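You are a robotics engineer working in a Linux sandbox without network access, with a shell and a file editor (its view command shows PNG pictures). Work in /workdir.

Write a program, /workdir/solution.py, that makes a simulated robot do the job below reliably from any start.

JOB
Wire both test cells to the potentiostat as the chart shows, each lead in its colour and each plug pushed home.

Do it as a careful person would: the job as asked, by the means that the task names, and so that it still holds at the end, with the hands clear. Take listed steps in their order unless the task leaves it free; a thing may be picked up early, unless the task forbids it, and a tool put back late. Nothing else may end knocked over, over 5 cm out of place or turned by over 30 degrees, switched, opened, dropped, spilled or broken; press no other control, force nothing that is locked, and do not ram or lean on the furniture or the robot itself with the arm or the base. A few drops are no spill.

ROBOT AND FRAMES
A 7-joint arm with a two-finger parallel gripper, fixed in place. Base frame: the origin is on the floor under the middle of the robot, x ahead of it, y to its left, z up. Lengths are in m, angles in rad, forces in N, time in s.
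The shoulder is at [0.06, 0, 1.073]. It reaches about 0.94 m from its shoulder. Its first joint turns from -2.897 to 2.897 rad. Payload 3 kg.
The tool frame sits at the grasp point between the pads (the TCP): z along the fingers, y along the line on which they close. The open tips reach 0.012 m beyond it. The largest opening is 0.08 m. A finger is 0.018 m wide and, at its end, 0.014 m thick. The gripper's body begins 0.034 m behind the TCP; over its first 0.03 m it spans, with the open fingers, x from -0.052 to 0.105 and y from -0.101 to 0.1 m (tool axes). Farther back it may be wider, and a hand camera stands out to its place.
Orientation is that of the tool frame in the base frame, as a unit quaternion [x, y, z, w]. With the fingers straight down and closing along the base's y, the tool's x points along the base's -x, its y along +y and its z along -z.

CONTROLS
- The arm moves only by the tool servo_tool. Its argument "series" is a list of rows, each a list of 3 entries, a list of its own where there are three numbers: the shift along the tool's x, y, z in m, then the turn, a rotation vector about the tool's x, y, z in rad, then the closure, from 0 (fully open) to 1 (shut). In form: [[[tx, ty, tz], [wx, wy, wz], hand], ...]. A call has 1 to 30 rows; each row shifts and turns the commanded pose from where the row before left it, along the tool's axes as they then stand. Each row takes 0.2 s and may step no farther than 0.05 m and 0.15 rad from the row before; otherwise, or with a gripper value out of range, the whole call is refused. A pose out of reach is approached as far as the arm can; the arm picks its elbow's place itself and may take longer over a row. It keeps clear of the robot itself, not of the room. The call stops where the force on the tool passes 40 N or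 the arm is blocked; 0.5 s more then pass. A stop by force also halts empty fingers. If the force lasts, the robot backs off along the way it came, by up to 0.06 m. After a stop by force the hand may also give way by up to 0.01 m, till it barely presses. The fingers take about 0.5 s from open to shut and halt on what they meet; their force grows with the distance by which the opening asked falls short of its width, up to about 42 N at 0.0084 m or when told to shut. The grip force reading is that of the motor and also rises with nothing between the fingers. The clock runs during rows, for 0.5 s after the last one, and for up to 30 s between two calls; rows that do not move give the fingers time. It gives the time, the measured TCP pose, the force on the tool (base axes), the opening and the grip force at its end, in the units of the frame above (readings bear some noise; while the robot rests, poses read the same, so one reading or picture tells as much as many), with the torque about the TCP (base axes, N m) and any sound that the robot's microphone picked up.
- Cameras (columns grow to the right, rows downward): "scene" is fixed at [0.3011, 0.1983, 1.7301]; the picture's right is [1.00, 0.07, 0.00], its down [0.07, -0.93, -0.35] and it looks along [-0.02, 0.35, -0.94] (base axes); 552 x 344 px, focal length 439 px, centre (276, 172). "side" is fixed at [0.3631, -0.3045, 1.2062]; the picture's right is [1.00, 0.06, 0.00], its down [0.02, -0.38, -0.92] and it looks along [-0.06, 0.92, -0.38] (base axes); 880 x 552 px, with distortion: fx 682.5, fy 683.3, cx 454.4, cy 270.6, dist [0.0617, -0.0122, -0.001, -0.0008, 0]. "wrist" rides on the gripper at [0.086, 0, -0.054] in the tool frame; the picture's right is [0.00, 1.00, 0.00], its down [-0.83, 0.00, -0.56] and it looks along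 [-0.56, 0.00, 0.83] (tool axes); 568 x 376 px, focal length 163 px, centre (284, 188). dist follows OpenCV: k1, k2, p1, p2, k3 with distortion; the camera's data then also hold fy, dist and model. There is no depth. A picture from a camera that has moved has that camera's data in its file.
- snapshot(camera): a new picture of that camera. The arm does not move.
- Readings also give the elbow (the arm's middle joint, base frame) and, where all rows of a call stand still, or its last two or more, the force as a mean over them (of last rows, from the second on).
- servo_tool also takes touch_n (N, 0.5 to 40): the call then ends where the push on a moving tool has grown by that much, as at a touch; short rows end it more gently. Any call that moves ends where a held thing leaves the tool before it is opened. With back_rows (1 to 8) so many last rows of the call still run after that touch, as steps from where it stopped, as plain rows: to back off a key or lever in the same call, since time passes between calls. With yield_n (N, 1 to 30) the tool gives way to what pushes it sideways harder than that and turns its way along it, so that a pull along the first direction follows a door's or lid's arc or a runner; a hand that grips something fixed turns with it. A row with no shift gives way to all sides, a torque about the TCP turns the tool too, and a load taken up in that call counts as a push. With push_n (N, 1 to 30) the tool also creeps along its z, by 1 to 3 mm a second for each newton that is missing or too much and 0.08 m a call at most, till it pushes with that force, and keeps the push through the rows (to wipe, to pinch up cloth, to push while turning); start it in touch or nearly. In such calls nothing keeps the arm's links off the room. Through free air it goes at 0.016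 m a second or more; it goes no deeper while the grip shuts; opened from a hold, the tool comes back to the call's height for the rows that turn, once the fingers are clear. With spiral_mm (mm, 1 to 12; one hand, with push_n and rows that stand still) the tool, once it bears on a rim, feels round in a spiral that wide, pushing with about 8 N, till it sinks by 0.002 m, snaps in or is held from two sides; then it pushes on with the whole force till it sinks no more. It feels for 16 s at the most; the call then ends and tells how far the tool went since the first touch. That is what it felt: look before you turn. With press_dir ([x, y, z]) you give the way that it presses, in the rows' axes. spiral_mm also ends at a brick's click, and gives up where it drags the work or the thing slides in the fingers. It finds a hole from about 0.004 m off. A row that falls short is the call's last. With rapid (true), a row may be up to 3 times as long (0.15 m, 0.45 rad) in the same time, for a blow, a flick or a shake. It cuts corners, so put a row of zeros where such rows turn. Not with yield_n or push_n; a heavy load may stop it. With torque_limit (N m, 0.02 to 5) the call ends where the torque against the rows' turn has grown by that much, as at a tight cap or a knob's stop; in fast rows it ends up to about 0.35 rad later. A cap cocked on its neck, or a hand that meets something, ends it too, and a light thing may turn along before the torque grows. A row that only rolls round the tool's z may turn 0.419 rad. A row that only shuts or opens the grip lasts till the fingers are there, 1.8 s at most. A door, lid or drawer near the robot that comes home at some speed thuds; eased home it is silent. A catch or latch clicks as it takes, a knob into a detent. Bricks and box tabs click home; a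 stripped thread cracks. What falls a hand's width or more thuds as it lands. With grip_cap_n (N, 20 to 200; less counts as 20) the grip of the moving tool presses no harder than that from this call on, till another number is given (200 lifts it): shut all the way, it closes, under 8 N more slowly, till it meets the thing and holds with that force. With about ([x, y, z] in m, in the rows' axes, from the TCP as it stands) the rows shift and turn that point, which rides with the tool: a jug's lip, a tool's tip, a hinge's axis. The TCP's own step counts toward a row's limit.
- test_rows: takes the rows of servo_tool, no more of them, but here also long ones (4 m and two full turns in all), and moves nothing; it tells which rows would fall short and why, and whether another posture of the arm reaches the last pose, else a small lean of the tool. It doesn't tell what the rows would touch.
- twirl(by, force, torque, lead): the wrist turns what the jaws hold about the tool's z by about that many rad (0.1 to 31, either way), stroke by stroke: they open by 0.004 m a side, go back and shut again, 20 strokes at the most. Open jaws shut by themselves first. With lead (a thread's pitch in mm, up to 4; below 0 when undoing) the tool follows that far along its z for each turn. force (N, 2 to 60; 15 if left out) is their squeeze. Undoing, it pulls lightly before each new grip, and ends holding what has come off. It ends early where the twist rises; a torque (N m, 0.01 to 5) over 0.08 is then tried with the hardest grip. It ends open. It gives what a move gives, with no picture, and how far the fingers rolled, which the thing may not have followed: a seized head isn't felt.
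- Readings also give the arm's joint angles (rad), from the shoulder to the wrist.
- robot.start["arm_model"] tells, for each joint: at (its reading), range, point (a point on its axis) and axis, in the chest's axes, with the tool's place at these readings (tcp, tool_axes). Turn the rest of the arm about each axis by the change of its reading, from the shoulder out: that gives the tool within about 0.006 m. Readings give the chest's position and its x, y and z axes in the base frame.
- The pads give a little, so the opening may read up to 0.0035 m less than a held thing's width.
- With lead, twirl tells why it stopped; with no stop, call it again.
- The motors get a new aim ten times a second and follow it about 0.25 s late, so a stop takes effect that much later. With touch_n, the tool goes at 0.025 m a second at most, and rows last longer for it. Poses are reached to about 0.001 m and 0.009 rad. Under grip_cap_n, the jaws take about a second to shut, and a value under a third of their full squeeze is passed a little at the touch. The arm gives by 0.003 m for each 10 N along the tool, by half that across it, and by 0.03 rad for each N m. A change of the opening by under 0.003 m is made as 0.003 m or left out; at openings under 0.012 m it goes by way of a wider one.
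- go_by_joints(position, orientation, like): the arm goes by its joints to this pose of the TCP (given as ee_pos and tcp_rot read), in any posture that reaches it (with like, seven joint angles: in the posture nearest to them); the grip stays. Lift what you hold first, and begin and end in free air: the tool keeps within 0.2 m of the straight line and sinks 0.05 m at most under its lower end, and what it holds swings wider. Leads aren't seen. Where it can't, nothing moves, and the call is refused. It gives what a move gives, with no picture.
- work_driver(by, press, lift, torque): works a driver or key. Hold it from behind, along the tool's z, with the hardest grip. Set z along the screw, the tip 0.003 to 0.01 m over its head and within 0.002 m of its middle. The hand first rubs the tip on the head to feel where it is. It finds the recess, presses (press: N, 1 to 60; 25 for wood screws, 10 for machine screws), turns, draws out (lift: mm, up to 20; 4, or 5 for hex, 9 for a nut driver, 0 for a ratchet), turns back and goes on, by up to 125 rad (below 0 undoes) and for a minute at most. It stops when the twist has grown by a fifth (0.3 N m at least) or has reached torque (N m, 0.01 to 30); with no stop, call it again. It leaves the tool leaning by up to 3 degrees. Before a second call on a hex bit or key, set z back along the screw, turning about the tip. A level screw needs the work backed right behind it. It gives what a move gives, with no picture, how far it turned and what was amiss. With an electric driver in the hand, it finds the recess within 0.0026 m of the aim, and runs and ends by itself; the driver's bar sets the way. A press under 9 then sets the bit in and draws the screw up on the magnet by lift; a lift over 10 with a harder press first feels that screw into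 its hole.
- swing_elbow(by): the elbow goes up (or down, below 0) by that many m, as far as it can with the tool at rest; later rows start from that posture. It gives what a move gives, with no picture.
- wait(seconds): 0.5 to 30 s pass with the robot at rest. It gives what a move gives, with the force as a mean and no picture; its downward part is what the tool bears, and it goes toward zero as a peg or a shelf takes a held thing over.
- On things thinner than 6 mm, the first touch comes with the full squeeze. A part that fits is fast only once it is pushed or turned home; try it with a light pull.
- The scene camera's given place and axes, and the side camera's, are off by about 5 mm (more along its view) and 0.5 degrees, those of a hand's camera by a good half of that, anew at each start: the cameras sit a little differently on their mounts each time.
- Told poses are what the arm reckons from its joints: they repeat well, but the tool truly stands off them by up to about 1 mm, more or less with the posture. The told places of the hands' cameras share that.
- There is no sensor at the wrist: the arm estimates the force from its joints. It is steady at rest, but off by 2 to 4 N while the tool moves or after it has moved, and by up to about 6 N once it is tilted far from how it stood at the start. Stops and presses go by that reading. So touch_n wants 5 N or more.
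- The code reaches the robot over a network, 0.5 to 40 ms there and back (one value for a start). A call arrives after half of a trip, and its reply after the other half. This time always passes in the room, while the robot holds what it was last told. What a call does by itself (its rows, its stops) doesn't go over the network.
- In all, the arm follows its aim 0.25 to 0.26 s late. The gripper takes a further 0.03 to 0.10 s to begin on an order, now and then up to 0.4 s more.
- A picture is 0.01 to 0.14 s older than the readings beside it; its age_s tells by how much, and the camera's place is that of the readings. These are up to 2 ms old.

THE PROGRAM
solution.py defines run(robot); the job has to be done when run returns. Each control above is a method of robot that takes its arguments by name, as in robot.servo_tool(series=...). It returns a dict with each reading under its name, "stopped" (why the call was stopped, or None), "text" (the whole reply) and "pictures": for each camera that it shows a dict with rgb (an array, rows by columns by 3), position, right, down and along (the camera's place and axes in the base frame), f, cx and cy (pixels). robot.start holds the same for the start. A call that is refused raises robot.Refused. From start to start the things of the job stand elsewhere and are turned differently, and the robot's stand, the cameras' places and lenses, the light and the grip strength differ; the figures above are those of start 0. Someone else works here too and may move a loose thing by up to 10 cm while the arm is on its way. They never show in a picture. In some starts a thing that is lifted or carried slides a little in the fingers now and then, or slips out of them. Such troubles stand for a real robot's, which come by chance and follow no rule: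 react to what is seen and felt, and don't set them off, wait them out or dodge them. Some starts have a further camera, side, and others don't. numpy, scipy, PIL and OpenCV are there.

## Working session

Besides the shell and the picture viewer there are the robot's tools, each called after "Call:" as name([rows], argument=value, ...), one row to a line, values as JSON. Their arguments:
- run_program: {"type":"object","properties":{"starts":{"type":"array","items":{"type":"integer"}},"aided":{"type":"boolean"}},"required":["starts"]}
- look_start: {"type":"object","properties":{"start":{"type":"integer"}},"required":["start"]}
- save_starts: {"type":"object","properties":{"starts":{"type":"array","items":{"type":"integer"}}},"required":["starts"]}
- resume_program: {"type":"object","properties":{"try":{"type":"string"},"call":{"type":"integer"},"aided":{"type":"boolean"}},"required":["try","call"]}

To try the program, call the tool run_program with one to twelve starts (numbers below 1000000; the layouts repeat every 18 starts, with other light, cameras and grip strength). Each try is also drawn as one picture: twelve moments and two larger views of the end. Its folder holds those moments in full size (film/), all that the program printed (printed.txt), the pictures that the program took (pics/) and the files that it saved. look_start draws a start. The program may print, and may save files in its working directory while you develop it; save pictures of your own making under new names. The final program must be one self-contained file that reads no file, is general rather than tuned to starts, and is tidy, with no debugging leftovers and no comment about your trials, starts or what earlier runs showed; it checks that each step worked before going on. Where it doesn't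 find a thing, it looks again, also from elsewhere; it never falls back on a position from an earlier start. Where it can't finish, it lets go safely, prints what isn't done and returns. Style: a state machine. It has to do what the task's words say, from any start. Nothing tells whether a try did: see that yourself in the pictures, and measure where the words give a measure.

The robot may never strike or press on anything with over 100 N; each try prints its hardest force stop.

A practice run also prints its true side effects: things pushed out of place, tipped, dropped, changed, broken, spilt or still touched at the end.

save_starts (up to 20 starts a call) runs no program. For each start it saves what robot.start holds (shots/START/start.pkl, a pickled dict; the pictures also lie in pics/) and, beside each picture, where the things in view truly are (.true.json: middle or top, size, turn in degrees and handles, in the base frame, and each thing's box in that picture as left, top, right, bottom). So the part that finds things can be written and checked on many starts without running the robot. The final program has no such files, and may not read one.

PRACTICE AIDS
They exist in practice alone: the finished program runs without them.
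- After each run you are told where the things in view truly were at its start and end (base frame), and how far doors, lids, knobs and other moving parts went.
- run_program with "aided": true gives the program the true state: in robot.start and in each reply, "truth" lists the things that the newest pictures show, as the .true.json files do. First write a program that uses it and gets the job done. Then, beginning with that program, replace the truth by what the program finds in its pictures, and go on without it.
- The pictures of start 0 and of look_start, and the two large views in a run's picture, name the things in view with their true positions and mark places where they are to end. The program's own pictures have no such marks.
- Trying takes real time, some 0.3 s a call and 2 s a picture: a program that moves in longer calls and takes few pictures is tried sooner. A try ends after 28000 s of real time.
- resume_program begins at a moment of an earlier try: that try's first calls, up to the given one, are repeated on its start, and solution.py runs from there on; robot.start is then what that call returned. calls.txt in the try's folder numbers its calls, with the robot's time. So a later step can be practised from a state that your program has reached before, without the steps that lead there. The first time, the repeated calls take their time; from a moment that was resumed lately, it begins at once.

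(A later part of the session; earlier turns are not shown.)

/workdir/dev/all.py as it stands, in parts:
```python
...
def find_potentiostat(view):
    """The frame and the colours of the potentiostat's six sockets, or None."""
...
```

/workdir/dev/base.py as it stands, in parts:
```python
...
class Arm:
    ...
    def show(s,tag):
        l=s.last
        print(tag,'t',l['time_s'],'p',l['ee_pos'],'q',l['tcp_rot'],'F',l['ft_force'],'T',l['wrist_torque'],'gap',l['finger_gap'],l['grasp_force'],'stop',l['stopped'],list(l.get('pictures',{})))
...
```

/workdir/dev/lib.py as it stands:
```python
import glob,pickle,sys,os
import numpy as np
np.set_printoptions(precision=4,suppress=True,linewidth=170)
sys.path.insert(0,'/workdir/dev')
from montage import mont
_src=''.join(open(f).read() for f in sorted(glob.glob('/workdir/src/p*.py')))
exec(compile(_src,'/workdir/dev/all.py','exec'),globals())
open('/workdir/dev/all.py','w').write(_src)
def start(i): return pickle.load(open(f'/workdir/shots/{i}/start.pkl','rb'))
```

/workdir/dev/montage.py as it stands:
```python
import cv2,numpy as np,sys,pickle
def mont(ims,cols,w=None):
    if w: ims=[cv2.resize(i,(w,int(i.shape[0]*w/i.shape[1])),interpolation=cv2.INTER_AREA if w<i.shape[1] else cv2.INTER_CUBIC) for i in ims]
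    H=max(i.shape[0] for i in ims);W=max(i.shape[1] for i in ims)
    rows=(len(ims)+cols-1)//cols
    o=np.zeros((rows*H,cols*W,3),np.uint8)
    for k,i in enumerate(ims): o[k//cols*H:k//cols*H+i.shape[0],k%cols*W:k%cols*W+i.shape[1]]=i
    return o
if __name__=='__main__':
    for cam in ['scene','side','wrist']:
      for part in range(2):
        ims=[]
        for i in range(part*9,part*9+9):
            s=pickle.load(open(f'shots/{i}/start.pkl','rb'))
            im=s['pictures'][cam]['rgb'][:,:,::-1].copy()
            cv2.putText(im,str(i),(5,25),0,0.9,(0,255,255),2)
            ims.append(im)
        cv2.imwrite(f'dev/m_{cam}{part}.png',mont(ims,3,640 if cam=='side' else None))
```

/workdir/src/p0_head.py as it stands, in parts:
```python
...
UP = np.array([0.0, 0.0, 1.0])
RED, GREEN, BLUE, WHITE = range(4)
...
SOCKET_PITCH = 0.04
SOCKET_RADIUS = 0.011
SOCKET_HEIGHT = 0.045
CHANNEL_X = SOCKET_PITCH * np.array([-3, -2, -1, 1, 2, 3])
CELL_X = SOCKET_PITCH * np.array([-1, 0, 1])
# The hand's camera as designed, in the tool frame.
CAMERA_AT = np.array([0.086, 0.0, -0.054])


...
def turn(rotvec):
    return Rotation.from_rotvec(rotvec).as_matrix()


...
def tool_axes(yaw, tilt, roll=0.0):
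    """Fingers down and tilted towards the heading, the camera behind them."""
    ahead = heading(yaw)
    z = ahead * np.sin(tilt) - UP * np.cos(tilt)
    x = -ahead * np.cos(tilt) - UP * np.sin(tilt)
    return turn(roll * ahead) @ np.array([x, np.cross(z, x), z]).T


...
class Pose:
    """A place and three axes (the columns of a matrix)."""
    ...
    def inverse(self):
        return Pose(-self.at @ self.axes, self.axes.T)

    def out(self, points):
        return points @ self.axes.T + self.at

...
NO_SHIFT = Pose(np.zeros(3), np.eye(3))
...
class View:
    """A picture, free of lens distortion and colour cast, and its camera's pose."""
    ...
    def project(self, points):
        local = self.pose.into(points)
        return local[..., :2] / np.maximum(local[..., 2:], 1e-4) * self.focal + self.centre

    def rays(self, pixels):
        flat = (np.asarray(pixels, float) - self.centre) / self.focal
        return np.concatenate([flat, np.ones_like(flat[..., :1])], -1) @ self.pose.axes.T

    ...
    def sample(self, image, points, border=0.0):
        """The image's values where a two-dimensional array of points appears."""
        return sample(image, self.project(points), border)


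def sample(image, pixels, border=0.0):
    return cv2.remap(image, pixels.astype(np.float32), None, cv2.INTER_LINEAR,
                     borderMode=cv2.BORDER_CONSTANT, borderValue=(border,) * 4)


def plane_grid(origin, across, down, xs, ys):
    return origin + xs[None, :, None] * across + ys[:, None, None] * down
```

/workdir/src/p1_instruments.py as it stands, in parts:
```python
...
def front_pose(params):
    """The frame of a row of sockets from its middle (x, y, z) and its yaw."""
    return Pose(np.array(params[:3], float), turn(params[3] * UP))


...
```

```bash
cd /workdir; cat > src/p5_arm.py <<'E'

# ----------------------------------------------------------------------------------- arm

class Arm:
    """Moves the tool to poses that are given in the bench frame."""

    def __init__(self, robot):
        self.robot = robot
        self.reply = robot.start
        self.bench = NO_SHIFT
        self.mount = NO_SHIFT
        self.opening = MAX_OPENING
        self.aim = self.measured()

    def measured(self):
        return Pose(np.array(self.reply["ee_pos"]), Rotation.from_quat(self.reply["tcp_rot"]).as_matrix())

    @property
    def pose(self):
        return self.bench.inverse() @ self.measured()

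    @property
    def force(self):
        return np.array(self.reply.get("mean force", self.reply["ft_force"])) @ self.bench.axes

    @property
    def gap(self):
        return self.reply["finger_gap"]

    def row(self, shift=(0, 0, 0), rotvec=(0, 0, 0)):
        return [list(map(float, shift)), list(map(float, rotvec)), float(1 - self.opening / MAX_OPENING)]

    def send(self, rows, aim, **options):
        """Runs the rows, which lead to aim. Tells why they were stopped, or None."""
        for first in range(0, len(rows), 30):
            self.reply = self.robot.servo_tool(series=rows[first:first + 30], **options)
            trace("servo", self.reply, options)
            if self.reply["stopped"]:
                break
        fell_short = np.linalg.norm(self.measured().at - aim.at) > 0.015
        self.aim = self.measured() if self.reply["stopped"] or fell_short else aim
        return self.reply["stopped"]

    def move(self, *poses, step=0.04, **options):
        """Goes through the poses on straight lines. Tells why it was stopped, or None."""
        rows, here = [], self.aim
        for pose in poses:
            there = self.bench @ pose
            rotvec = Rotation.from_matrix(here.axes.T @ there.axes).as_rotvec()
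            count = int(np.ceil(max(np.linalg.norm(there.at - here.at) / step,
                                    np.linalg.norm(rotvec) / min(0.14, 5 * step), 1e-3)))
            for k in range(count):
                axes = here.axes @ turn(rotvec * k / count)
                rows.append(self.row((there.at - here.at) @ axes / count, rotvec / count))
            here = there
        return self.send(rows, here, **options)

    def grip(self, opening):
        self.opening = opening
        self.send([self.row()], self.aim)

    def look(self):
        """A new picture from the hand, with the camera's pose in the bench frame."""
        picture = self.robot.snapshot(camera="wrist")
        view = View(picture["pictures"]["wrist"])
        view.pose = self.bench.inverse() @ view.told @ self.mount
        trace("look", picture, self)
        return view

E
sed -i 's/^# The hand.s camera as designed, in the tool frame./MAX_OPENING = 0.08\n&/; s/^SOCKET_RADIUS = 0.011/SOCKET_RADIUS = 0.012/' src/p0_head.py
cat > dev/trace.py <<'E'

import pickle as _pk, time as _tm, os as _os
np.set_printoptions(precision=4,suppress=True,linewidth=170)
_N=[0]
def trace(kind,reply,x=None):
    _N[0]+=1
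    if kind=='servo':
        print(f"  [{_N[0]}] t{reply['time_s']} p{reply['ee_pos']} F{reply['ft_force']} {reply.get('mean force','')} gap{reply['finger_gap']} {reply.get('heard','')} {x if x else ''} {(reply['stopped'] or '')[:70]}")
    elif kind=='look':
        _os.makedirs('looks',exist_ok=True)
        _pk.dump(dict(pic=reply['pictures']['wrist'],truth=reply.get('truth'),bench=(x.bench.at,x.bench.axes),mount=(x.mount.at,x.mount.axes),reply={k:v for k,v in x.reply.items() if k not in('pictures',)}),open(f'looks/{_N[0]:04d}.pkl','wb'))
        print(f'  [{_N[0]}] look')
E
cat > dev/e3.py <<'E'
def run(robot):
    a=Arm(robot)
    rs=[r for r in [find_potentiostat(View(p)) for p in robot.start['pictures'].values()] if r]
    a.bench=Pose(rs[-1][0].at*[1,1,0]+[0,0,.735],rs[-1][0].axes)
    T=lambda x,y,z,yaw=0,tilt=0,roll=0:Pose(np.array([x,y,z],float),tool_axes(yaw,tilt,roll))
    for p in [T(0,-.15,.26),T(0,-.08,.25,0,.6),T(-.17,-.08,.13,0,.3),T(-.17,-.06,.14,.6,.3),T(-.1,-.06,.14,-.6,.3),T(0,-.06,.14,0,0,.3),T(0,-.06,.13,0,.55,-.3),T(.1,-.06,.14,.6,.3),T(.17,-.06,.14,-.6,.3),T(.17,-.08,.13,0,.3),
              T(.3,-.13,.15,0,-.1),T(.2,-.08,.2,0,-.2),T(.1,-.15,.15),T(-.1,-.15,.15),T(-.2,-.08,.2,0,-.2),T(-.3,-.13,.15,0,-.1)]:
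        a.move(p);print('err',(a.pose.at-p.at)*1e3,Rotation.from_matrix(a.pose.axes@p.axes.T).as_rotvec());a.look()
    print(a.reply['text'])
    for rows in ([[[-.4,0,0],[0,0,0],0]],[[[0,0,0],[0,0,3],0]],[[[0.01,0,0],[0,0,0],0]]):
        print(robot.test_rows(series=rows))
    p=T(0,-.12,.1,0,.3);a.move(p)
    for k in range(4):
        e=a.pose.at-p.at;print('err',e*1e3);q=a.bench.inverse()@a.aim;a.move(Pose(q.at-e,q.axes))
    for k in range(3):
        a.grip(0.03);print('err',(a.pose.at-p.at)*1e3)
    if abs(robot.start['ee_pos'][0]-0.0645)<1e-3:
      a.grip(0.016)
      a.move(T(.5,-.12,.15))
      for tilt,roll in [(0,0),(.3,0),(.45,0),(.6,0),(.9,0),(-.6,0),(-1.0,0),(-1.3,0),(0,.3),(0,.6),(0,1.0),(.4,.6),(-.4,.6),(0,-.6)]:
        a.move(T(.55,-.1,.12,0,tilt,roll));a.move(T(.55,-.1,.075,0,tilt,roll))
        s=a.move(T(.55,-.1,0,0,tilt,roll),touch_n=6);print('PROBE',tilt,roll,a.pose.at,a.force,a.pose.axes[2])
        robot.snapshot(camera='side')
        a.move(T(.55,-.1,.12,0,tilt,roll))
E
cat > dev/mk.sh <<'E'
#!/bin/bash
cd /workdir; cat src/p*.py dev/trace.py "$@" > solution.py
E
chmod +x dev/mk.sh; dev/mk.sh dev/e3.py
```

```text
(no output)
```

Call:
run_program(starts=[0,2,4,7], aided=true)

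```text
start 0: the program ran to its end; ended at 128 s after 115 calls; force stops 1, the hardest at 40 N; side effects: none; picture: runs/004_start0/film.png
truly, at the start (base frame, m): green lead middle [0.17, 0.591, 0.739]; green plug middle [0.222, 0.69, 0.743], turned -44.0 degrees; green plug middle [0.266, 0.648, 0.743], turned -44.0 degrees; blue lead middle [0.232, 0.507, 0.739]; blue plug middle [0.308, 0.59, 0.743], turned -58.0 degrees; blue plug middle [0.34, 0.539, 0.743], turned -58.0 degrees; red lead middle [0.015, 0.69, 0.739]; red plug middle [0.091, 0.773, 0.743], turned -58.0 degrees; red plug middle [0.123, 0.722, 0.743], turned -58.0 degrees; green lead middle [0.495, 0.292, 0.739]; green plug middle [0.57, 0.375, 0.743], turned -58.0 degrees; green plug middle [0.602, 0.324, 0.743], turned -58.0 degrees; blue lead middle [0.38, 0.4, 0.739]; blue plug middle [0.395, 0.511, 0.743], turned -23.0 degrees; blue plug middle [0.45, 0.488, 0.743], turned -23.0 degrees; red lead middle [0.374, 0.261, 0.739]
truly, at the end (base frame, m): green lead middle [0.17, 0.591, 0.739]; green plug middle [0.222, 0.69, 0.743], turned -44.0 degrees; green plug middle [0.266, 0.648, 0.743], turned -44.0 degrees; blue lead middle [0.232, 0.507, 0.739]; blue plug middle [0.308, 0.59, 0.743], turned -58.0 degrees; blue plug middle [0.34, 0.539, 0.743], turned -58.0 degrees; red lead middle [0.015, 0.69, 0.739]; red plug middle [0.091, 0.773, 0.743], turned -58.0 degrees; red plug middle [0.123, 0.722, 0.743], turned -58.0 degrees; green lead middle [0.495, 0.292, 0.739]; green plug middle [0.57, 0.375, 0.743], turned -58.0 degrees; green plug middle [0.602, 0.324, 0.743], turned -58.0 degrees; blue lead middle [0.38, 0.4, 0.739]; blue plug middle [0.395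, 0.511, 0.743], turned -23.0 degrees; blue plug middle [0.45, 0.488, 0.743], turned -23.0 degrees; red lead middle [0.374, 0.261, 0.739]
, -1.0, 0.5]  gap0.016   
  [77] t98.5 p[0.754, 0.1232, 0.7531] F[0.9, 1.0, 2.4]  gap0.0156  {'touch_n': 6} stopped in row 2: the force on the tool changed by as much as was aske
PROBE 0 0.3 [ 0.5511 -0.1009  0.0181] [-0.0688  1.3436  2.4   ] [ 0.0098  0.2885 -0.9574]
  [78] t99.7 p[0.7524, 0.1248, 0.8542] F[-0.5, -2.3, -1.0]  gap0.016   
  [79] t100.9 p[0.7532, 0.1253, 0.8552] F[-0.9, -0.2, 1.2]  gap0.016   
  [80] t101.8 p[0.7527, 0.1253, 0.8096] F[0.0, 0.3, 0.5]  gap0.016   
  [81] t104.8 p[0.7528, 0.1254, 0.7591] F[-0.2, -1.1, 0.5]  gap0.016  {'touch_n': 6} stopped in row 2: the force on the tool changed by as much as was aske
PROBE 0 0.6 [ 0.5487 -0.1002  0.0241] [ 0.6351 -0.9202  0.5   ] [-0.0011  0.5646 -0.8254]
  [82] t106.0 p[0.7539, 0.1238, 0.8544] F[-0.5, -0.2, -1.7]  gap0.016   
  [83] t106.9 p[0.7544, 0.1242, 0.8549] F[0.0, -0.2, 0.9]  gap0.016   
  [84] t107.7 p[0.753, 0.122, 0.8437] F[-0.4, -0.1, 0.4]  gap0.016   
  [85] t108.4 p[0.7518, 0.1216, 0.84] F[-0.3, -1.4, 0.0]  gap0.016  {'touch_n': 6} 
PROBE 0 1.0 [ 0.5507 -0.1036  0.105 ] [ 0.7761 -1.2032  0.    ] [-0.0016  0.6993 -0.7148]
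  [86] t109.2 p[0.7513, 0.1214, 0.841] F[-1.0, -1.5, -0.2]  gap0.016   
  [87] t111.0 p[0.7504, 0.1209, 0.8413] F[1.5, -1.5, -1.2]  gap0.016   
  [88] t112.0 p[0.7587, 0.1148, 0.7978] F[0.1, -0.1, -0.8]  gap0.016   
  [89] t114.4 p[0.7552, 0.1207, 0.7587] F[2.0, 1.0, 0.8]  gap0.016  {'touch_n': 6} stopped in row 2: the force on the tool changed by as much as was aske
PROBE 0.4 0.6 [ 0.5538 -0.1018  0.0237] [0.7102 2.1203 0.8   ] [-0.3367  0.4896 -0.8043]
  [90] t115.6 p[0.7537, 0.1248, 0.8547] F[-0.3, 0.2, -1.9]  gap0.016   
  [91] t117.5 p[0.7528, 0.1243, 0.8553] F[-1.2, 0.0, -0.8]  gap0.016   
  [92] t118.3 p[0.7519, 0.1255, 0.8438] F[-0.4, 0.1, -0.4]  gap0.016   
  [93] t119.1 p[0.7512, 0.1252, 0.8421] F[-0.5, 0.0, 0.3]  gap0.016  {'touch_n': 6} 
PROBE -0.4 0.6 [ 0.5477 -0.1014  0.1071] [-0.3541 -0.353   0.3   ] [ 0.1147  0.5669 -0.8157]
  [94] t119.9 p[0.7494, 0.1253, 0.8425] F[-0.5, 0.3, -0.9]  gap0.016   
  [95] t122.8 p[0.7504, 0.1253, 0.8425] F[0.8, -0.5, 1.2]  gap0.016   
  [96] t123.8 p[0.757, 0.1309, 0.7985] F[1.6, -0.1, 0.5]  gap0.016   
  [97] t126.4 p[0.7643, 0.1364, 0.7587] F[0.5, -2.0, 2.2]  gap0.016  {'touch_n': 6} stopped in row 2: the force on the tool changed by as much as was aske
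PROBE 0 -0.6 [ 0.5491 -0.0842  0.0237] [ 1.7662 -1.0632  2.2   ] [-0.2027 -0.5372 -0.8187]
  [98] t127.7 p[0.7529, 0.1247, 0.8545] F[-0.4, 0.7, 0.9]  gap0.016

start 2: the program ran to its end; ended at 38 s after 43 calls; force stops 0; side effects: none; picture: runs/004_start2/film.png
truly, at the start (base frame, m): green lead middle [0.107, 0.601, 0.739]; green plug middle [0.191, 0.673, 0.743], turned -66.0 degrees; green plug middle [0.218, 0.62, 0.743], turned -66.0 degrees; blue lead middle [0.272, 0.508, 0.739]; blue plug middle [0.293, 0.617, 0.743], turned -25.0 degrees; blue plug middle [0.342, 0.595, 0.743], turned -26.0 degrees; red lead middle [0.098, 0.671, 0.74]; red plug middle [0.135, 0.777, 0.743], turned -35.0 degrees; red plug middle [0.184, 0.742, 0.743], turned -36.0 degrees; green lead middle [0.364, 0.266, 0.739]; green plug middle [0.447, 0.342, 0.743], turned -63.0 degrees; green plug middle [0.474, 0.289, 0.743], turned -63.0 degrees; blue lead middle [0.318, 0.452, 0.74]; blue plug middle [0.416, 0.505, 0.743], turned -75.0 degrees; blue plug middle [0.426, 0.465, 0.743], turned -70.0 degrees; red lead middle [0.475, 0.319, 0.745]
truly, at the end (base frame, m): green lead middle [0.107, 0.601, 0.739]; green plug middle [0.191, 0.673, 0.743], turned -66.0 degrees; green plug middle [0.218, 0.62, 0.743], turned -66.0 degrees; blue lead middle [0.272, 0.508, 0.739]; blue plug middle [0.293, 0.617, 0.743], turned -25.0 degrees; blue plug middle [0.342, 0.595, 0.743], turned -26.0 degrees; red lead middle [0.098, 0.671, 0.74]; red plug middle [0.135, 0.777, 0.743], turned -35.0 degrees; red plug middle [0.184, 0.742, 0.743], turned -36.0 degrees; green lead middle [0.364, 0.266, 0.739]; green plug middle [0.447, 0.342, 0.743], turned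 -63.0 degrees; green plug middle [0.474, 0.289, 0.743], turned -63.0 degrees; blue lead middle [0.318, 0.452, 0.74]; blue plug middle [0.416, 0.505, 0.743], turned -75.0 degrees; blue plug middle [0.426, 0.465, 0.743], turned -70.0 degrees; red lead middle [0.475, 0.319, 0.745]
342, 0.595, 0.743], 'size': [0.016, 0.016, 0.056], 'yaw': -26.0, 'tilt': 90, 'foot_top_z': [0.735, 0.751]}, {'name': 'red lead', 'centre': [0.098, 0.671, 0.74], 'corners': [[0.121, 0.755, 0.743], [0.046, 0.632, 0.741], [0.078, 0.607, 0.74], [0.169, 0.721, 0.743]], 'top_z': 0.743}, {'name': 'red plug', 'centre': [0.135, 0.777, 0.743], 'size': [0.016, 0.016, 0.056], 'yaw': -35.0, 'tilt': 90, 'foot_top_z': [0.735, 0.751]}, {'name': 'red plug', 'centre': [0.184, 0.742, 0.743], 'size': [0.016, 0.016, 0.056], 'yaw': -36.0, 'tilt': 90, 'foot_top_z': [0.735, 0.751]}, {'name': 'green lead', 'centre': [0.364, 0.266, 0.739], 'corners': [[0.302, 0.261, 0.737], [0.326, 0.217, 0.736], [0.45, 0.277, 0.743], [0.424, 0.331, 0.743]], 'top_z': 0.743}, {'name': 'green plug', 'centre': [0.447, 0.342, 0.743], 'size': [0.016, 0.016, 0.056], 'yaw': -63.0, 'tilt': 90, 'foot_top_z': [0.735, 0.751]}, {'name': 'green plug', 'centre': [0.474, 0.289, 0.743], 'size': [0.016, 0.016, 0.056], 'yaw': -63.0, 'tilt': 90, 'foot_top_z': [0.735, 0.751]}, {'name': 'blue lead', 'centre': [0.318, 0.452, 0.74], 'corners': [[0.253, 0.453, 0.742], [0.266, 0.41, 0.738], [0.401, 0.456, 0.743], [0.391, 0.498, 0.743]], 'top_z': 0.743}, {'name': 'blue plug', 'centre': [0.416, 0.505, 0.743], 'size': [0.016, 0.016, 0.056], 'yaw': -75.0, 'tilt': 90, 'foot_top_z': [0.735, 0.751]}, {'name': 'blue plug', 'centre': [0.426, 0.465, 0.743], 'size': [0.016, 0.016, 0.056], 'yaw': -70.0, 'tilt': 90, 'foot_top_z': [0.735, 0.751]}, {'name': 'red lead', 'centre':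 [0.475, 0.319, 0.745], 'corners': [[0.496, 0.401, 0.743], [0.422, 0.287, 0.751], [0.468, 0.259, 0.739], [0.547, 0.369, 0.743]], 'top_z': 0.754}], 'pictures': {}}
  [33] t32.1 p[0.3408, 0.5087, 0.8348] F[-0.2, 0.0, 1.3]  gap0.08   
err [-0.1558 -0.5238 -0.2   ]
  [34] t32.8 p[0.3424, 0.5086, 0.8343] F[0.3, 0.1, 0.6]  gap0.08   
err [ 1.0566  0.5251 -0.7   ]
  [35] t33.5 p[0.3412, 0.5094, 0.8354] F[0.2, 0.0, 0.5]  gap0.08   
err [-0.3603  0.256   0.4   ]
  [36] t34.2 p[0.3412, 0.5094, 0.8353] F[0.1, 0.0, 0.5]  gap0.08   
err [-0.3603  0.256   0.3   ]
  [37] t35.0 p[0.3413, 0.5084, 0.8343] F[0.5, 0.3, 0.3]  gap0.08   
  [38] t36.1 p[0.3413, 0.5084, 0.8343] F[0.5, 0.3, 0.3] [0.41, 0.25, 0.37] gap0.0296   
err [ 0.4113 -0.3879 -0.7   ]
  [39] t36.8 p[0.3413, 0.5084, 0.8343] F[0.5, 0.2, 0.4] [0.41, 0.24, 0.36] gap0.0296   
err [ 0.4113 -0.3879 -0.7   ]
  [40] t37.5 p[0.3413, 0.5084, 0.8343] F[0.4, 0.2, 0.3] [0.43, 0.26, 0.36] gap0.0296   
err [ 0.4113 -0.3879 -0.7   ]

start 4: the program ran to its end; ended at 36 s after 43 calls; force stops 0; side effects: none; picture: runs/004_start4/film.png
truly, at the start (base frame, m): green lead middle [0.063, 0.5, 0.739]; green plug middle [0.12, 0.596, 0.743], turned -47.0 degrees; green plug middle [0.161, 0.553, 0.743], turned -47.0 degrees; blue lead middle [0.183, 0.499, 0.739]; blue plug middle [0.22, 0.605, 0.743], turned -35.0 degrees; blue plug middle [0.269, 0.57, 0.743], turned -35.0 degrees; red lead middle [0.081, 0.625, 0.739]; red plug middle [0.103, 0.735, 0.743], turned -27.0 degrees; red plug middle [0.156, 0.708, 0.743], turned -27.0 degrees; green lead middle [0.355, 0.215, 0.739]; green plug middle [0.429, 0.299, 0.743], turned -57.0 degrees; green plug middle [0.462, 0.249, 0.743], turned -57.0 degrees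; blue lead middle [0.238, 0.442, 0.739]; blue plug middle [0.294, 0.54, 0.743], turned -45.0 degrees; blue plug middle [0.336, 0.497, 0.743], turned -45.0 degrees; red lead middle [0.392, 0.329, 0.739]
truly, at the end (base frame, m): green lead middle [0.063, 0.5, 0.739]; green plug middle [0.12, 0.596, 0.743], turned -47.0 degrees; green plug middle [0.161, 0.553, 0.743], turned -47.0 degrees; blue lead middle [0.183, 0.499, 0.739]; blue plug middle [0.22, 0.605, 0.743], turned -35.0 degrees; blue plug middle [0.269, 0.57, 0.743], turned -35.0 degrees; red lead middle [0.081, 0.625, 0.739]; red plug middle [0.103, 0.735, 0.743], turned -27.0 degrees; red plug middle [0.156, 0.708, 0.743], turned -27.0 degrees; green lead middle [0.355, 0.215, 0.739]; green plug middle [0.429, 0.299, 0.743], turned -57.0 degrees; green plug middle [0.462, 0.249, 0.743], turned -57.0 degrees; blue lead middle [0.238, 0.442, 0.739]; blue plug middle [0.294, 0.54, 0.743], turned -45.0 degrees; blue plug middle [0.336, 0.497, 0.743], turned -45.0 degrees; red lead middle [0.392, 0.329, 0.739]
 0.57, 0.743], 'size': [0.016, 0.016, 0.056], 'yaw': -35.0, 'tilt': 90, 'foot_top_z': [0.735, 0.751]}, {'name': 'red lead', 'centre': [0.081, 0.625, 0.739], 'corners': [[0.091, 0.712, 0.743], [0.036, 0.578, 0.737], [0.071, 0.558, 0.737], [0.145, 0.685, 0.743]], 'top_z': 0.743}, {'name': 'red plug', 'centre': [0.103, 0.735, 0.743], 'size': [0.016, 0.016, 0.056], 'yaw': -27.0, 'tilt': 90, 'foot_top_z': [0.735, 0.751]}, {'name': 'red plug', 'centre': [0.156, 0.708, 0.743], 'size': [0.016, 0.016, 0.056], 'yaw': -27.0, 'tilt': 90, 'foot_top_z': [0.735, 0.751]}, {'name': 'green lead', 'centre': [0.355, 0.215, 0.739], 'corners': [[0.294, 0.202, 0.737], [0.318, 0.162, 0.737], [0.44, 0.235, 0.743], [0.407, 0.285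, 0.743]], 'top_z': 0.743}, {'name': 'green plug', 'centre': [0.429, 0.299, 0.743], 'size': [0.016, 0.016, 0.056], 'yaw': -57.0, 'tilt': 90, 'foot_top_z': [0.735, 0.751]}, {'name': 'green plug', 'centre': [0.462, 0.249, 0.743], 'size': [0.016, 0.016, 0.056], 'yaw': -57.0, 'tilt': 90, 'foot_top_z': [0.735, 0.751]}, {'name': 'blue lead', 'centre': [0.238, 0.442, 0.739], 'corners': [[0.275, 0.521, 0.743], [0.179, 0.413, 0.737], [0.212, 0.381, 0.737], [0.317, 0.479, 0.743]], 'top_z': 0.743}, {'name': 'blue plug', 'centre': [0.294, 0.54, 0.743], 'size': [0.016, 0.016, 0.056], 'yaw': -45.0, 'tilt': 90, 'foot_top_z': [0.735, 0.751]}, {'name': 'blue plug', 'centre': [0.336, 0.497, 0.743], 'size': [0.016, 0.016, 0.056], 'yaw': -45.0, 'tilt': 90, 'foot_top_z': [0.735, 0.751]}, {'name': 'red lead', 'centre': [0.392, 0.329, 0.739], 'corners': [[0.412, 0.411, 0.743], [0.34, 0.287, 0.737], [0.37, 0.265, 0.737], [0.465, 0.382, 0.743]], 'top_z': 0.743}], 'pictures': {}}
  [33] t31.1 p[0.2739, 0.5108, 0.8346] F[-0.9, 0.3, -1.0]  gap0.08   
err [ 0.1063 -0.8838 -0.4   ]
  [34] t31.8 p[0.2749, 0.5117, 0.8355] F[-1.5, 0.5, -0.7]  gap0.08   
err [0.1802 0.4595 0.5   ]
  [35] t32.5 p[0.274, 0.5119, 0.8345] F[-1.5, 0.6, -1.0]  gap0.08   
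err [-0.5988 -0.0336 -0.5   ]
  [36] t33.2 p[0.2749, 0.5111, 0.8357] F[-1.0, 1.1, -0.8]  gap0.08   
err [0.6034 0.0342 0.7   ]
  [37] t33.9 p[0.2739, 0.5117, 0.8345] F[-1.2, 1.6, -0.6]  gap0.08   
  [38] t35.0 p[0.274, 0.5117, 0.8347] F[-0.8, 1.3, -0.3] [-1.16, 1.38, -0.52] gap0.03   
err [-0.4577 -0.1753 -0.3   ]
  [39] t35.7 p[0.274, 0.5117, 0.8347] F[-0.6, 1.2, -0.6] [-0.79, 1.29, -0.41] gap0.03   
err [-0.4577 -0.1753 -0.3   ]
  [40] t36.4 p[0.274, 0.5117, 0.8347] F[-0.6, 1.3, -0.3] [-0.82, 1.3, -0.41] gap0.03   
err [-0.4577 -0.1753 -0.3   ]

start 7: the program ran to its end; ended at 36 s after 43 calls; force stops 0; side effects: none; picture: runs/004_start7/film.png
truly, at the start (base frame, m): green lead middle [0.402, 0.435, 0.739]; green plug middle [0.497, 0.496, 0.743], turned -73.0 degrees; green plug middle [0.514, 0.438, 0.743], turned -73.0 degrees; blue lead middle [0.496, 0.387, 0.739]; blue plug middle [0.61, 0.403, 0.743], turned -104.0 degrees; blue plug middle [0.595, 0.345, 0.743], turned -104.0 degrees; red lead middle [0.458, 0.639, 0.739]; red plug middle [0.569, 0.658, 0.743], turned -96.0 degrees; red plug middle [0.563, 0.598, 0.743], turned -96.0 degrees; green lead middle [0.443, -0.016, 0.739]; green plug middle [0.546, 0.028, 0.743], turned -83.0 degrees; green plug middle [0.553, -0.032, 0.743], turned -83.0 degrees; blue lead middle [0.452, 0.206, 0.739]; blue plug middle [0.547, 0.266, 0.743], turned -73.0 degrees; blue plug middle [0.564, 0.209, 0.743], turned -73.0 degrees; red lead middle [0.506, 0.121, 0.739]
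truly, at the end (base frame, m): green lead middle [0.402, 0.435, 0.739]; green plug middle [0.497, 0.496, 0.743], turned -73.0 degrees; green plug middle [0.514, 0.438, 0.743], turned -73.0 degrees; blue lead middle [0.496, 0.387, 0.739]; blue plug middle [0.61, 0.403, 0.743], turned -104.0 degrees; blue plug middle [0.595, 0.345, 0.743], turned -104.0 degrees; red lead middle [0.458, 0.639, 0.739]; red plug middle [0.569, 0.658, 0.743], turned -96.0 degrees; red plug middle [0.563, 0.598, 0.743], turned -96.0 degrees; green lead middle [0.443, -0.016, 0.739]; green plug middle [0.546, 0.028, 0.743], turned -83.0 degrees; green plug middle [0.553, -0.032, 0.743], turned -83.0 degrees; blue lead middle [0.452, 0.206, 0.739]; blue plug middle [0.547, 0.266, 0.743], turned -73.0 degrees; blue plug middle [0.564, 0.209, 0.743], turned -73.0 degrees; red lead middle [0.506, 0.121, 0.739]
': [0.016, 0.016, 0.056], 'yaw': -104.0, 'tilt': 90, 'foot_top_z': [0.735, 0.751]}, {'name': 'red lead', 'centre': [0.458, 0.639, 0.739], 'corners': [[0.399, 0.665, 0.737], [0.393, 0.625, 0.737], [0.537, 0.601, 0.743], [0.543, 0.66, 0.743]], 'top_z': 0.743}, {'name': 'red plug', 'centre': [0.569, 0.658, 0.743], 'size': [0.016, 0.016, 0.056], 'yaw': -96.0, 'tilt': 90, 'foot_top_z': [0.735, 0.751]}, {'name': 'red plug', 'centre': [0.563, 0.598, 0.743], 'size': [0.016, 0.016, 0.056], 'yaw': -96.0, 'tilt': 90, 'foot_top_z': [0.735, 0.751]}, {'name': 'green lead', 'centre': [0.443, -0.016, 0.739], 'corners': [[0.52, 0.024, 0.743], [0.379, -0.004, 0.737], [0.39, -0.05, 0.737], [0.528, -0.035, 0.743]], 'top_z': 0.743}, {'name': 'green plug', 'centre': [0.546, 0.028, 0.743], 'size': [0.016, 0.016, 0.056], 'yaw': -83.0, 'tilt': 90, 'foot_top_z': [0.735, 0.751]}, {'name': 'green plug', 'centre': [0.553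, -0.032, 0.743], 'size': [0.016, 0.016, 0.056], 'yaw': -83.0, 'tilt': 90, 'foot_top_z': [0.735, 0.751]}, {'name': 'blue lead', 'centre': [0.452, 0.206, 0.739], 'corners': [[0.522, 0.259, 0.743], [0.386, 0.207, 0.737], [0.401, 0.164, 0.737], [0.539, 0.201, 0.743]], 'top_z': 0.743}, {'name': 'blue plug', 'centre': [0.547, 0.266, 0.743], 'size': [0.016, 0.016, 0.056], 'yaw': -73.0, 'tilt': 90, 'foot_top_z': [0.735, 0.751]}, {'name': 'blue plug', 'centre': [0.564, 0.209, 0.743], 'size': [0.016, 0.016, 0.056], 'yaw': -73.0, 'tilt': 90, 'foot_top_z': [0.735, 0.751]}, {'name': 'red lead', 'centre': [0.506, 0.121, 0.739], 'corners': [[0.587, 0.154, 0.743], [0.444, 0.139, 0.737], [0.44, 0.101, 0.737], [0.589, 0.094, 0.743]], 'top_z': 0.743}], 'pictures': {}}
  [33] t30.6 p[0.5549, 0.3199, 0.8342] F[-0.1, -0.2, -0.9]  gap0.08   
err [ 0.3326 -0.4516 -0.8   ]
  [34] t31.3 p[0.5557, 0.3203, 0.8353] F[-0.2, -0.5, -2.2]  gap0.08   
err [-0.064   0.3501  0.3   ]
  [35] t32.0 p[0.5558, 0.3204, 0.8354] F[-0.3, -0.6, -2.2]  gap0.08   
err [-0.1635  0.4505  0.4   ]
  [36] t32.8 p[0.5549, 0.3202, 0.8344] F[0.4, -0.6, -0.9]  gap0.08   
err [ 0.0326 -0.4503 -0.6   ]
  [37] t33.5 p[0.555, 0.3201, 0.835] F[0.4, -0.5, -0.7]  gap0.08   
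  [38] t34.4 p[0.5555, 0.3203, 0.8351] F[-0.4, -1.6, -0.9] [-0.25, -1.39, -0.76] gap0.0304   
err [-0.0648  0.1501  0.1   ]
  [39] t35.1 p[0.5555, 0.3202, 0.8355] F[-0.3, -1.6, -0.9] [-0.37, -1.6, -0.89] gap0.0304   
err [0.0352 0.1497 0.5   ]
  [40] t35.8 p[0.5554, 0.3202, 0.8355] F[-0.3, -1.6, -0.9] [-0.37, -1.6, -0.9] gap0.0304   
err [0.0348 0.0497 0.5   ]
```

```bash
cd /workdir; ls runs; grep -v "^  \[" runs/*4_start0/printed.txt | cut -c1-700; grep "^err" runs/*start7/printed.txt
```

```text
002_start0
003_start0
004_start0
004_start2
004_start4
004_start7
err [ 0.089  -0.1322  0.5   ] [-0.0026 -0.0011 -0.001 ]
err [-0.3054 -0.4816  1.6   ] [ 0.      0.0008 -0.0046]
err [1.8291 0.751  0.9   ] [-0.0001 -0.0002 -0.0018]
err [ 0.2306  0.0573 -0.1   ] [ 0.0042 -0.0037  0.0026]
err [ 0.1633 -0.1145  0.4   ] [ 0.0017  0.0047 -0.0039]
err [ 0.3595 -0.7542 -0.5   ] [ 0.     -0.0021  0.002 ]
err [0.29   0.0237 0.3   ] [-0.0008  0.0051  0.005 ]
err [-0.8566 -0.1192  0.3   ] [-0.0016  0.0008  0.0024]
err [ 0.4195 -0.3636  0.6   ] [ 0.0018  0.0017 -0.0022]
err [-0.3163 -0.1616  0.8   ] [ 0.0032 -0.0087  0.0014]
err [-0.2111 -0.9078  1.    ] [0.0038 0.0032 0.0023]
err [ 0.0885 -0.7712  0.4   ] [ 0.0017 -0.0026 -0.0032]
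err [ 0.5688 -0.2067  0.2   ] [-0.0008 -0.0018  0.0017]
err [ 0.1038 -0.2706 -0.3   ] [-0.0008 -0.0018  0.0017]
err [ 0.0791  0.1604 -0.5   ] [ 0.0018 -0.002   0.0031]
err [ 0.0924  0.0296 -0.4   ] [ 0.0004 -0.     -0.0039]
time_s: 31.4
ee_pos: [0.1308, 0.7035, 0.8846]
tcp_rot: [-0.381, 0.923, -0.019, -0.046]
ft_force: [-0.1, 0.1, -0.8]
wrist_torque: [0.0, 0.04, 0.06]
finger_gap: 0.0802
grasp_force: 0.0
joint angles: [1.119, 0.794, 0.445, 1.438, -0.288, 1.061, 0.826]
elbow: [0.1489, 0.265, 1.241]
joints allow a turn about the tool's z of: [1.396, -4.712]
chest position: [-0.0001, 0.0001, 1.073]
chest axes: [[1.0, 0.0001, 0.0], [-0.0001, 1.0, 0.0], [0.0, 0.0, 1.0]]
{'stopped': None, 'text': 'would fall short: row 1 (row 1: the arm is stretched; short by 0.296 m and 0.0 rad; no clear posture reaches the last pose from here)', 'would fall short': 'row 1 (row 1: the arm is stretched; short by 0.296 m and 0.0 rad; no clear posture reaches the last pose from here)', 'truth': [{'name': 'green lead', 'centre': [0.17, 0.591, 0.739], 'corners': [[0.204, 0.671, 0.743], [0.113, 0.565, 0.737], [0.15, 0.531, 0.737], [0.248, 0.63, 0.743]], 'top_z': 0.743}, {'name': 'green plug', 'centre': [0.222, 0.69, 0.743], 'size': [0.016, 0.016, 0.056], 'yaw': -44.0, 'tilt': 90, 'foot_top_z': [0.735, 0.751]}, {'name': 'green plug', 'centre': [0.266, 0.648, 0.743], 'size': [0.016
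{'stopped': None, 'text': 'would fall short: row 1 (row 1: joint 7 at its end (1 is at the shoulder); short by 0.0 m and 1.065 rad; another posture of the arm reaches the last pose)', 'would fall short': 'row 1 (row 1: joint 7 at its end (1 is at the shoulder); short by 0.0 m and 1.065 rad; another posture of the arm reaches the last pose)', 'truth': [{'name': 'green lead', 'centre': [0.17, 0.591, 0.739], 'corners': [[0.204, 0.671, 0.743], [0.113, 0.565, 0.737], [0.15, 0.531, 0.737], [0.248, 0.63, 0.743]], 'top_z': 0.743}, {'name': 'green plug', 'centre': [0.222, 0.69, 0.743], 'size': [0.016, 0.016, 0.056], 'yaw': -44.0, 'tilt': 90, 'foot_top_z': [0.735, 0.751]}, {'name': 'green plug', 'cent
{'stopped': None, 'text': 'every row is in reach', 'every row is in reach': '', 'truth': [{'name': 'green lead', 'centre': [0.17, 0.591, 0.739], 'corners': [[0.204, 0.671, 0.743], [0.113, 0.565, 0.737], [0.15, 0.531, 0.737], [0.248, 0.63, 0.743]], 'top_z': 0.743}, {'name': 'green plug', 'centre': [0.222, 0.69, 0.743], 'size': [0.016, 0.016, 0.056], 'yaw': -44.0, 'tilt': 90, 'foot_top_z': [0.735, 0.751]}, {'name': 'green plug', 'centre': [0.266, 0.648, 0.743], 'size': [0.016, 0.016, 0.056], 'yaw': -44.0, 'tilt': 90, 'foot_top_z': [0.735, 0.751]}, {'name': 'blue lead', 'centre': [0.232, 0.507, 0.739], 'corners': [[0.168, 0.491, 0.737], [0.194, 0.453, 0.737], [0.318, 0.525, 0.743], [0.286, 0.57
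err [0.9814 0.2721 0.6   ]
err [-0.504  -0.0793 -0.2   ]
err [-0.4334 -0.1501 -0.2   ]
err [ 0.9812  0.1307 -0.    ]
err [-0.2916  0.1325 -0.2   ]
err [-0.2916  0.1325 -0.2   ]
err [-0.2916  0.1325 -0.2   ]
PROBE 0 0 [ 0.5497 -0.0999  0.0121] [ 0.6353 -0.7787  0.9   ] [-0.0018 -0.0008 -1.    ]
PROBE 0.3 0 [ 0.5505 -0.1007  0.0143] [ 0.2822 -0.4247  0.8   ] [-0.2935 -0.0007 -0.956 ]
PROBE 0.45 0 [ 0.5502 -0.0992  0.0151] [ 1.9111  1.3407 -1.3   ] [-0.4311  0.001  -0.9023]
PROBE 0.6 0 [ 0.5492 -0.1002  0.015 ] [ 0.3522 -0.9197  0.6   ] [-0.5664 -0.0007 -0.8241]
PROBE 0.9 0 [ 0.5505 -0.1001  0.0436] [ 2.9019  1.905  -0.1   ] [-0.7793  0.0004 -0.6266]
PROBE -0.6 0 [ 0.5472 -0.1017  0.0747] [ 0.5679  1.5548 -0.2   ] [ 0.5355 -0.0024 -0.8446]
PROBE -1.0 0 [ 0.5448 -0.1039  0.0851] [-0.9189  0.2135 -0.6   ] [ 0.5514  0.0013 -0.8342]
PROBE -1.3 0 [ 0.5435 -0.1058  0.0842] [-0.7783 -0.3524 -0.6   ] [ 0.5634  0.001  -0.8262]
PROBE 0 0.3 [ 0.5511 -0.1009  0.0181] [-0.0688  1.3436  2.4   ] [ 0.0098  0.2885 -0.9574]
PROBE 0 0.6 [ 0.5487 -0.1002  0.0241] [ 0.6351 -0.9202  0.5   ] [-0.0011  0.5646 -0.8254]
PROBE 0 1.0 [ 0.5507 -0.1036  0.105 ] [ 0.7761 -1.2032  0.    ] [-0.0016  0.6993 -0.7148]
PROBE 0.4 0.6 [ 0.5538 -0.1018  0.0237] [0.7102 2.1203 0.8   ] [-0.3367  0.4896 -0.8043]
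PROBE -0.4 0.6 [ 0.5477 -0.1014  0.1071] [-0.3541 -0.353   0.3   ] [ 0.1147  0.5669 -0.8157]
PROBE 0 -0.6 [ 0.5491 -0.0842  0.0237] [ 1.7662 -1.0632  2.2   ] [-0.2027 -0.5372 -0.8187]
err [-0.2945 -0.1492  0.1   ] [-0.002  -0.002  -0.0043]
err [-0.2958 -0.3486  0.1   ] [-0.0014  0.0007  0.0001]
err [ 0.3032 -0.2235 -0.5   ] [-0.0009 -0.0026 -0.0006]
err [-0.2077  0.5789  0.2   ] [0.0005 0.0007 0.0035]
err [-0.6079  0.381  -0.5   ] [0.0033 0.0028 0.0008]
err [-0.0102 -0.3496 -0.8   ] [0.0029 0.001  0.0014]
err [ 0.7933  0.447  -0.6   ] [-0.001   0.     -0.0057]
err [-0.0102 -0.5776 -0.2   ] [ 0.0022  0.0007 -0.0069]
err [-0.4087 -0.3755 -0.2   ] [ 0.0041 -0.0013 -0.0015]
err [ 0.107  -0.0779 -0.2   ] [-0.0009 -0.0023 -0.0026]
err [-0.5099 -1.0321 -0.2   ] [-0.      0.0022 -0.0004]
err [ 0.0058 -0.4058 -0.5   ] [ 0.0017 -0.002  -0.0041]
err [ 0.1037 -0.7789  0.2   ] [ 0.002  -0.     -0.0023]
err [ 0.1047 -0.1229  0.    ] [-0.002  -0.002  -0.0043]
err [ 0.0052  0.3062 -0.9   ] [-0.0003 -0.0056  0.0003]
err [ 0.0887 -0.0667 -0.6   ] [-0.      0.0001 -0.0023]
err [ 0.3326 -0.4516 -0.8   ]
err [-0.064   0.3501  0.3   ]
err [-0.1635  0.4505  0.4   ]
err [ 0.0326 -0.4503 -0.6   ]
err [-0.0648  0.1501  0.1   ]
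err [0.0352 0.1497 0.5   ]
err [0.0348 0.0497 0.5   ]
```

```bash
cd /workdir; grep -n "40 N\|force on the tool pass" runs/004_start0/printed.txt | cut -c1-250; cat >> src/p1_instruments.py <<'E'

def socket_signal(view, colour):
    return view.rgb.min(2) if colour == WHITE else np.ascontiguousarray(view.chroma[..., colour])


def find_socket(view, front, x, colour, reach):
    """The pixel of a socket's middle, looked for within reach of where it should be, or None."""
    cell = 0.0005
    half = round(1.25 * SOCKET_RADIUS / cell)
    steps = np.arange(-half - round(reach / cell), half + round(reach / cell) + 1) * cell
    grid = plane_grid(front.out(np.array([x, 0.0, 0.0])), front.axes[:, 0], -UP, steps, steps)
    radius = np.hypot(*np.mgrid[-half:half + 1, -half:half + 1]) * cell
    disc = np.clip((SOCKET_RADIUS - radius) / 0.002 + 0.5, 0, 1).astype(np.float32)
    ring = ((radius < half * cell) & (radius > 0.005)).astype(np.float32)
    score = np.nan_to_num(cv2.matchTemplate(view.sample(socket_signal(view, colour), grid), disc,
                                            cv2.TM_CCOEFF_NORMED, mask=ring), posinf=0.0)
    row, col = np.unravel_index(score.argmax(), score.shape)
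    if score[row, col] < 0.85 or not (0 < row < len(score) - 1 and 0 < col < len(score) - 1):
        return None
    fine = [(a - c) / (2 * (a - 2 * b + c)) for a, b, c in (score[row - 1:row + 2, col], score[row, col - 1:col + 2])]
    middle = grid[row + half, col + half] + cell * (fine[1] * front.axes[:, 0] - fine[0] * UP)
    rim = middle + 1.3 * SOCKET_RADIUS * np.array([UP, -UP, front.axes[:, 0], -front.axes[:, 0]])
    return view.project(middle) if view.shows(rim).all() else None


def find_cells(view):
    """Where the middle sockets of the two cells lie along the bench, or None."""
    cell = 0.001
    xs, zs = np.arange(-0.45, 0.45, cell), np.arange(-0.022, 0.0225, cell)
    strip = view.sample(socket_signal(view, WHITE), plane_grid(SOCKET_HEIGHT * UP, np.eye(3)[0], -UP, xs, zs))
    down, across = np.mgrid[-15:16, -56:57] * cell
    discs = np.min([np.hypot(across - x, down) for x in CELL_X], 0) < SOCKET_RADIUS
    score = cv2.matchTemplate(strip, discs.astype(np.float32), cv2.TM_CCOEFF_NORMED).max(0)
    middles = xs[56:-56]
    sides = [score * (side * middles > CHANNEL_X[-1] + 2 * SOCKET_PITCH) for side in (-1, 1)]
    return [middles[side.argmax()] for side in sides] if min(side.max() for side in sides) > 0.55 else None


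def calibrate(views, bench, mount, fronts, rows):
    """Fits the camera's mount and the three fronts to the sockets that the views show.

    fronts holds each front's (x, y, z, yaw) and rows its sockets' (x, colour).
    Gives the mount, the fronts and whether the fit is sound.
    """
    told = [bench.inverse() @ view.told for view in views]
    params = np.concatenate([mount.at, Rotation.from_matrix(mount.axes).as_rotvec(), np.ravel(fronts)])

    def place(p):
        for view, pose in zip(views, told):
            view.pose = pose @ Pose(p[:3], turn(p[3:6]))
        return [front_pose(front) for front in p[6:].reshape(-1, 4)]

    def residuals(p):
        poses = place(p)
        errors = [view.project(poses[k].out(np.array([x, 0.0, 0.0]))) - pixel for view, k, x, pixel in seen]
        return np.concatenate([np.ravel(errors), p[:3] / 0.008, p[3:6] / 0.03])

    for reach in (0.015, 0.008, 0.004):
        poses = place(params)
        seen = [(view, k, x, find_socket(view, poses[k], x, colour, reach))
                for view in views for k, row in enumerate(rows) for x, colour in row]
        seen = [entry for entry in seen if entry[3] is not None]
        if min(sum(entry[1] == k for entry in seen) for k in range(len(rows))) < 6:
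            return mount, fronts, False
        fit = least_squares(residuals, params, loss="soft_l1", f_scale=0.5, x_scale=0.001)
        params = fit.x
    place(params)
    trace("calib", None, (len(seen), np.sqrt(np.mean(fit.fun[:-6] ** 2)), params))
    return Pose(params[:3], turn(params[3:6])), params[6:].reshape(-1, 4), np.median(np.abs(fit.fun)) < 0.6

E
python3 - <<'E'
import re
s=open('/workdir/src/p0_head.py').read()
s=s.replace('''    def rays(self''','''    def shows(self, points):
        """Which points appear in the part of the picture that the fingers never hide."""
        pixels = self.project(points)
        last_row = self.centre[1] + FREE_FIELD * self.focal[1]
        return (pixels >= 0).all(-1) & (pixels[..., 0] <= self.rgb.shape[1] - 1) & (pixels[..., 1] < last_row)

    def rays(self''')
s=s.replace('''CAMERA_AT = np.array([0.086, 0.0, -0.054])''','''CAMERA_AT = np.array([0.086, 0.0, -0.054])
FREE_FIELD = 0.19      # the fingertips appear lower than this many focal lengths under the middle''')
open('/workdir/src/p0_head.py','w').write(s)
E
cat > dev/trace.py <<'E'

import pickle as _pk, time as _tm, os as _os
np.set_printoptions(precision=4,suppress=True,linewidth=170)
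_N=[0]
def log(*a):
    with open('trace.txt','a') as f: print(*a,file=f)
def trace(kind,reply,x=None):
    if kind=='servo':
        _N[0]+=1
        log(f"  [{_N[0]}] t{reply['time_s']} p{reply['ee_pos']} F{reply['ft_force']} {reply.get('mean force','')} gap{reply['finger_gap']} {reply.get('heard','')} {x if x else ''} {(reply['stopped'] or '')[:90]}")
    elif kind=='look':
        _N[0]+=1
        _os.makedirs('looks',exist_ok=True)
        _pk.dump(dict(pic=reply['pictures']['wrist'],truth=reply.get('truth'),bench=(x.bench.at,x.bench.axes),mount=(x.mount.at,x.mount.axes),reply={k:v for k,v in x.reply.items() if k not in('pictures',)}),open(f'looks/{_N[0]:04d}.pkl','wb'))
        log(f'  [{_N[0]}] look')
    else: log(kind,x)
E
cat >> dev/lib.py <<'E'
def trace(kind,reply,x=None): print(kind,x)
def load(f):
    d=pickle.load(open(f,'rb'));v=View(d['pic']);v.bench=Pose(*d['bench']);v.mount=Pose(*d['mount']);v.pose=v.bench.inverse()@v.told@v.mount;v.d=d;return v
def looks(run): return [load(f) for f in sorted(glob.glob(f'/workdir/runs/{run}/looks/*.pkl'))]
def bgr(v): return np.clip(v.rgb,0,255).astype(np.uint8)[...,::-1].copy()
E
cat > dev/t3.py <<'E'
from lib import *
import time
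for st in [0,2,4,7]:
    V=looks(f'004_start{st}');B=V[0].bench
    r=find_potentiostat(V[0]);print(st,r[0].at,r[1],find_cells(V[0]))
    c=find_cells(V[0])
    rows=[[(x,WHITE) for x in CELL_X],list(zip(CHANNEL_X,r[1])),[(x,WHITE) for x in CELL_X]]
    t=time.time()
    for sub in (V[2:10],V):
        m,f,ok=calibrate(sub,B,NO_SHIFT,[[c[0],0,.045,0],[0,0,.045,0],[c[1],0,.045,0]],rows)
        print(ok,time.time()-t,B.out(f[1,:3]))
    pickle.dump((m.at,m.axes,f),open(f'cal{st}.pkl','wb'))
cv2.imwrite('a.png',mont([bgr(v)[:260] for v in V],4,480))
E
cd dev; python3 t3.py
```

```text
98:  [57] t70.5 p[0.7531, 0.1251, 0.75] F[-0.4, -0.9, 0.6]  gap0.016  {'touch_n': 6} stopped in row 2: the force on the tool passed its limit at 40 N (the 
0 [-0.0113  0.0084  0.0397] [1, 2, 0, 1, 2, 0] [np.float64(-0.26799999999999985), np.float64(0.2440000000000006)]
calib (49, np.float64(0.3239342057467575), array([ 0.0001,  0.0015, -0.0051,  0.0027, -0.0008,  0.002 , -0.2767,  0.0079,  0.0437,  0.0037, -0.0105,  0.0074,  0.0441, -0.0035,  0.2553,  0.0067,  0.044 , -0.002 ]))
True 2.3801493644714355 [0.4327 0.5964 0.7791]
calib (73, np.float64(0.326669282984898), array([ 0.0004,  0.0004, -0.0052, -0.0019, -0.0027,  0.0018, -0.2764,  0.0074,  0.0438,  0.0033, -0.0104,  0.007 ,  0.0442, -0.0036,  0.2554,  0.0068,  0.044 , -0.0008]))
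True 6.819319248199463 [0.4325 0.596  0.7792]
2 [0.0074 0.0004 0.0479] [1, 2, 0, 1, 2, 0] [np.float64(-0.25399999999999984), np.float64(0.27500000000000063)]
calib (39, np.float64(0.1888575395208085), array([ 0.0008,  0.0001,  0.0044, -0.0012, -0.0003,  0.0003, -0.2592,  0.006 ,  0.0439, -0.0073,  0.0059,  0.0033,  0.0439, -0.0102,  0.2716,  0.0013,  0.0434, -0.0085]))
True 2.2376108169555664 [0.4318 0.5929 0.7789]
calib (63, np.float64(0.31272513513189576), array([ 0.0005,  0.0022,  0.0032,  0.002 ,  0.0017,  0.    , -0.2597,  0.0064,  0.0455, -0.0049,  0.0058,  0.0038,  0.0455, -0.0106,  0.2717,  0.0017,  0.045 , -0.0102]))
True 6.67733097076416 [0.4321 0.5932 0.7805]
4 [ 0.0029 -0.001   0.0453] [1, 2, 0, 1, 2, 0] [np.float64(-0.26199999999999984), np.float64(0.27000000000000063)]
calib (46, np.float64(0.19431265486471627), array([ 0.0009, -0.0012, -0.    , -0.0044,  0.0003,  0.0005, -0.2648,  0.0011,  0.0436,  0.0067,  0.0015, -0.0001,  0.0446, -0.0027,  0.2668, -0.0007,  0.0445, -0.0023]))
True 2.256732225418091 [0.3601 0.5955 0.7796]
calib (70, np.float64(0.18806110626595715), array([ 0.0009, -0.0008, -0.0003, -0.0043,  0.0012,  0.0002, -0.2648,  0.0012,  0.0441,  0.0031,  0.0013, -0.    ,  0.045 , -0.0019,  0.2667, -0.0003,  0.0448, -0.002 ]))
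True 6.721285820007324 [0.36   0.5956 0.78  ]
7 [0.0054 0.0017 0.0469] [1, 2, 0, 1, 2, 0] [np.float64(-0.25599999999999984), np.float64(0.27000000000000063)]
calib (36, np.float64(0.12892674334184323), array([-0.0006, -0.0017,  0.0002,  0.0005,  0.0017,  0.0018, -0.2601,  0.0021,  0.0445, -0.0022,  0.0053,  0.0005,  0.0448, -0.004 ,  0.2705, -0.0006,  0.0449, -0.0055]))
True 2.168816089630127 [0.6759 0.3154 0.7798]
calib (60, np.float64(0.12093075603028286), array([-0.0005, -0.0018,  0.0004,  0.0008,  0.0013,  0.0013, -0.26  ,  0.0017,  0.0444, -0.0019,  0.0053,  0.0004,  0.0447, -0.0039,  0.2704, -0.0006,  0.0448, -0.0052]))
True 6.703537940979004 [0.6758 0.3155 0.7797]
```

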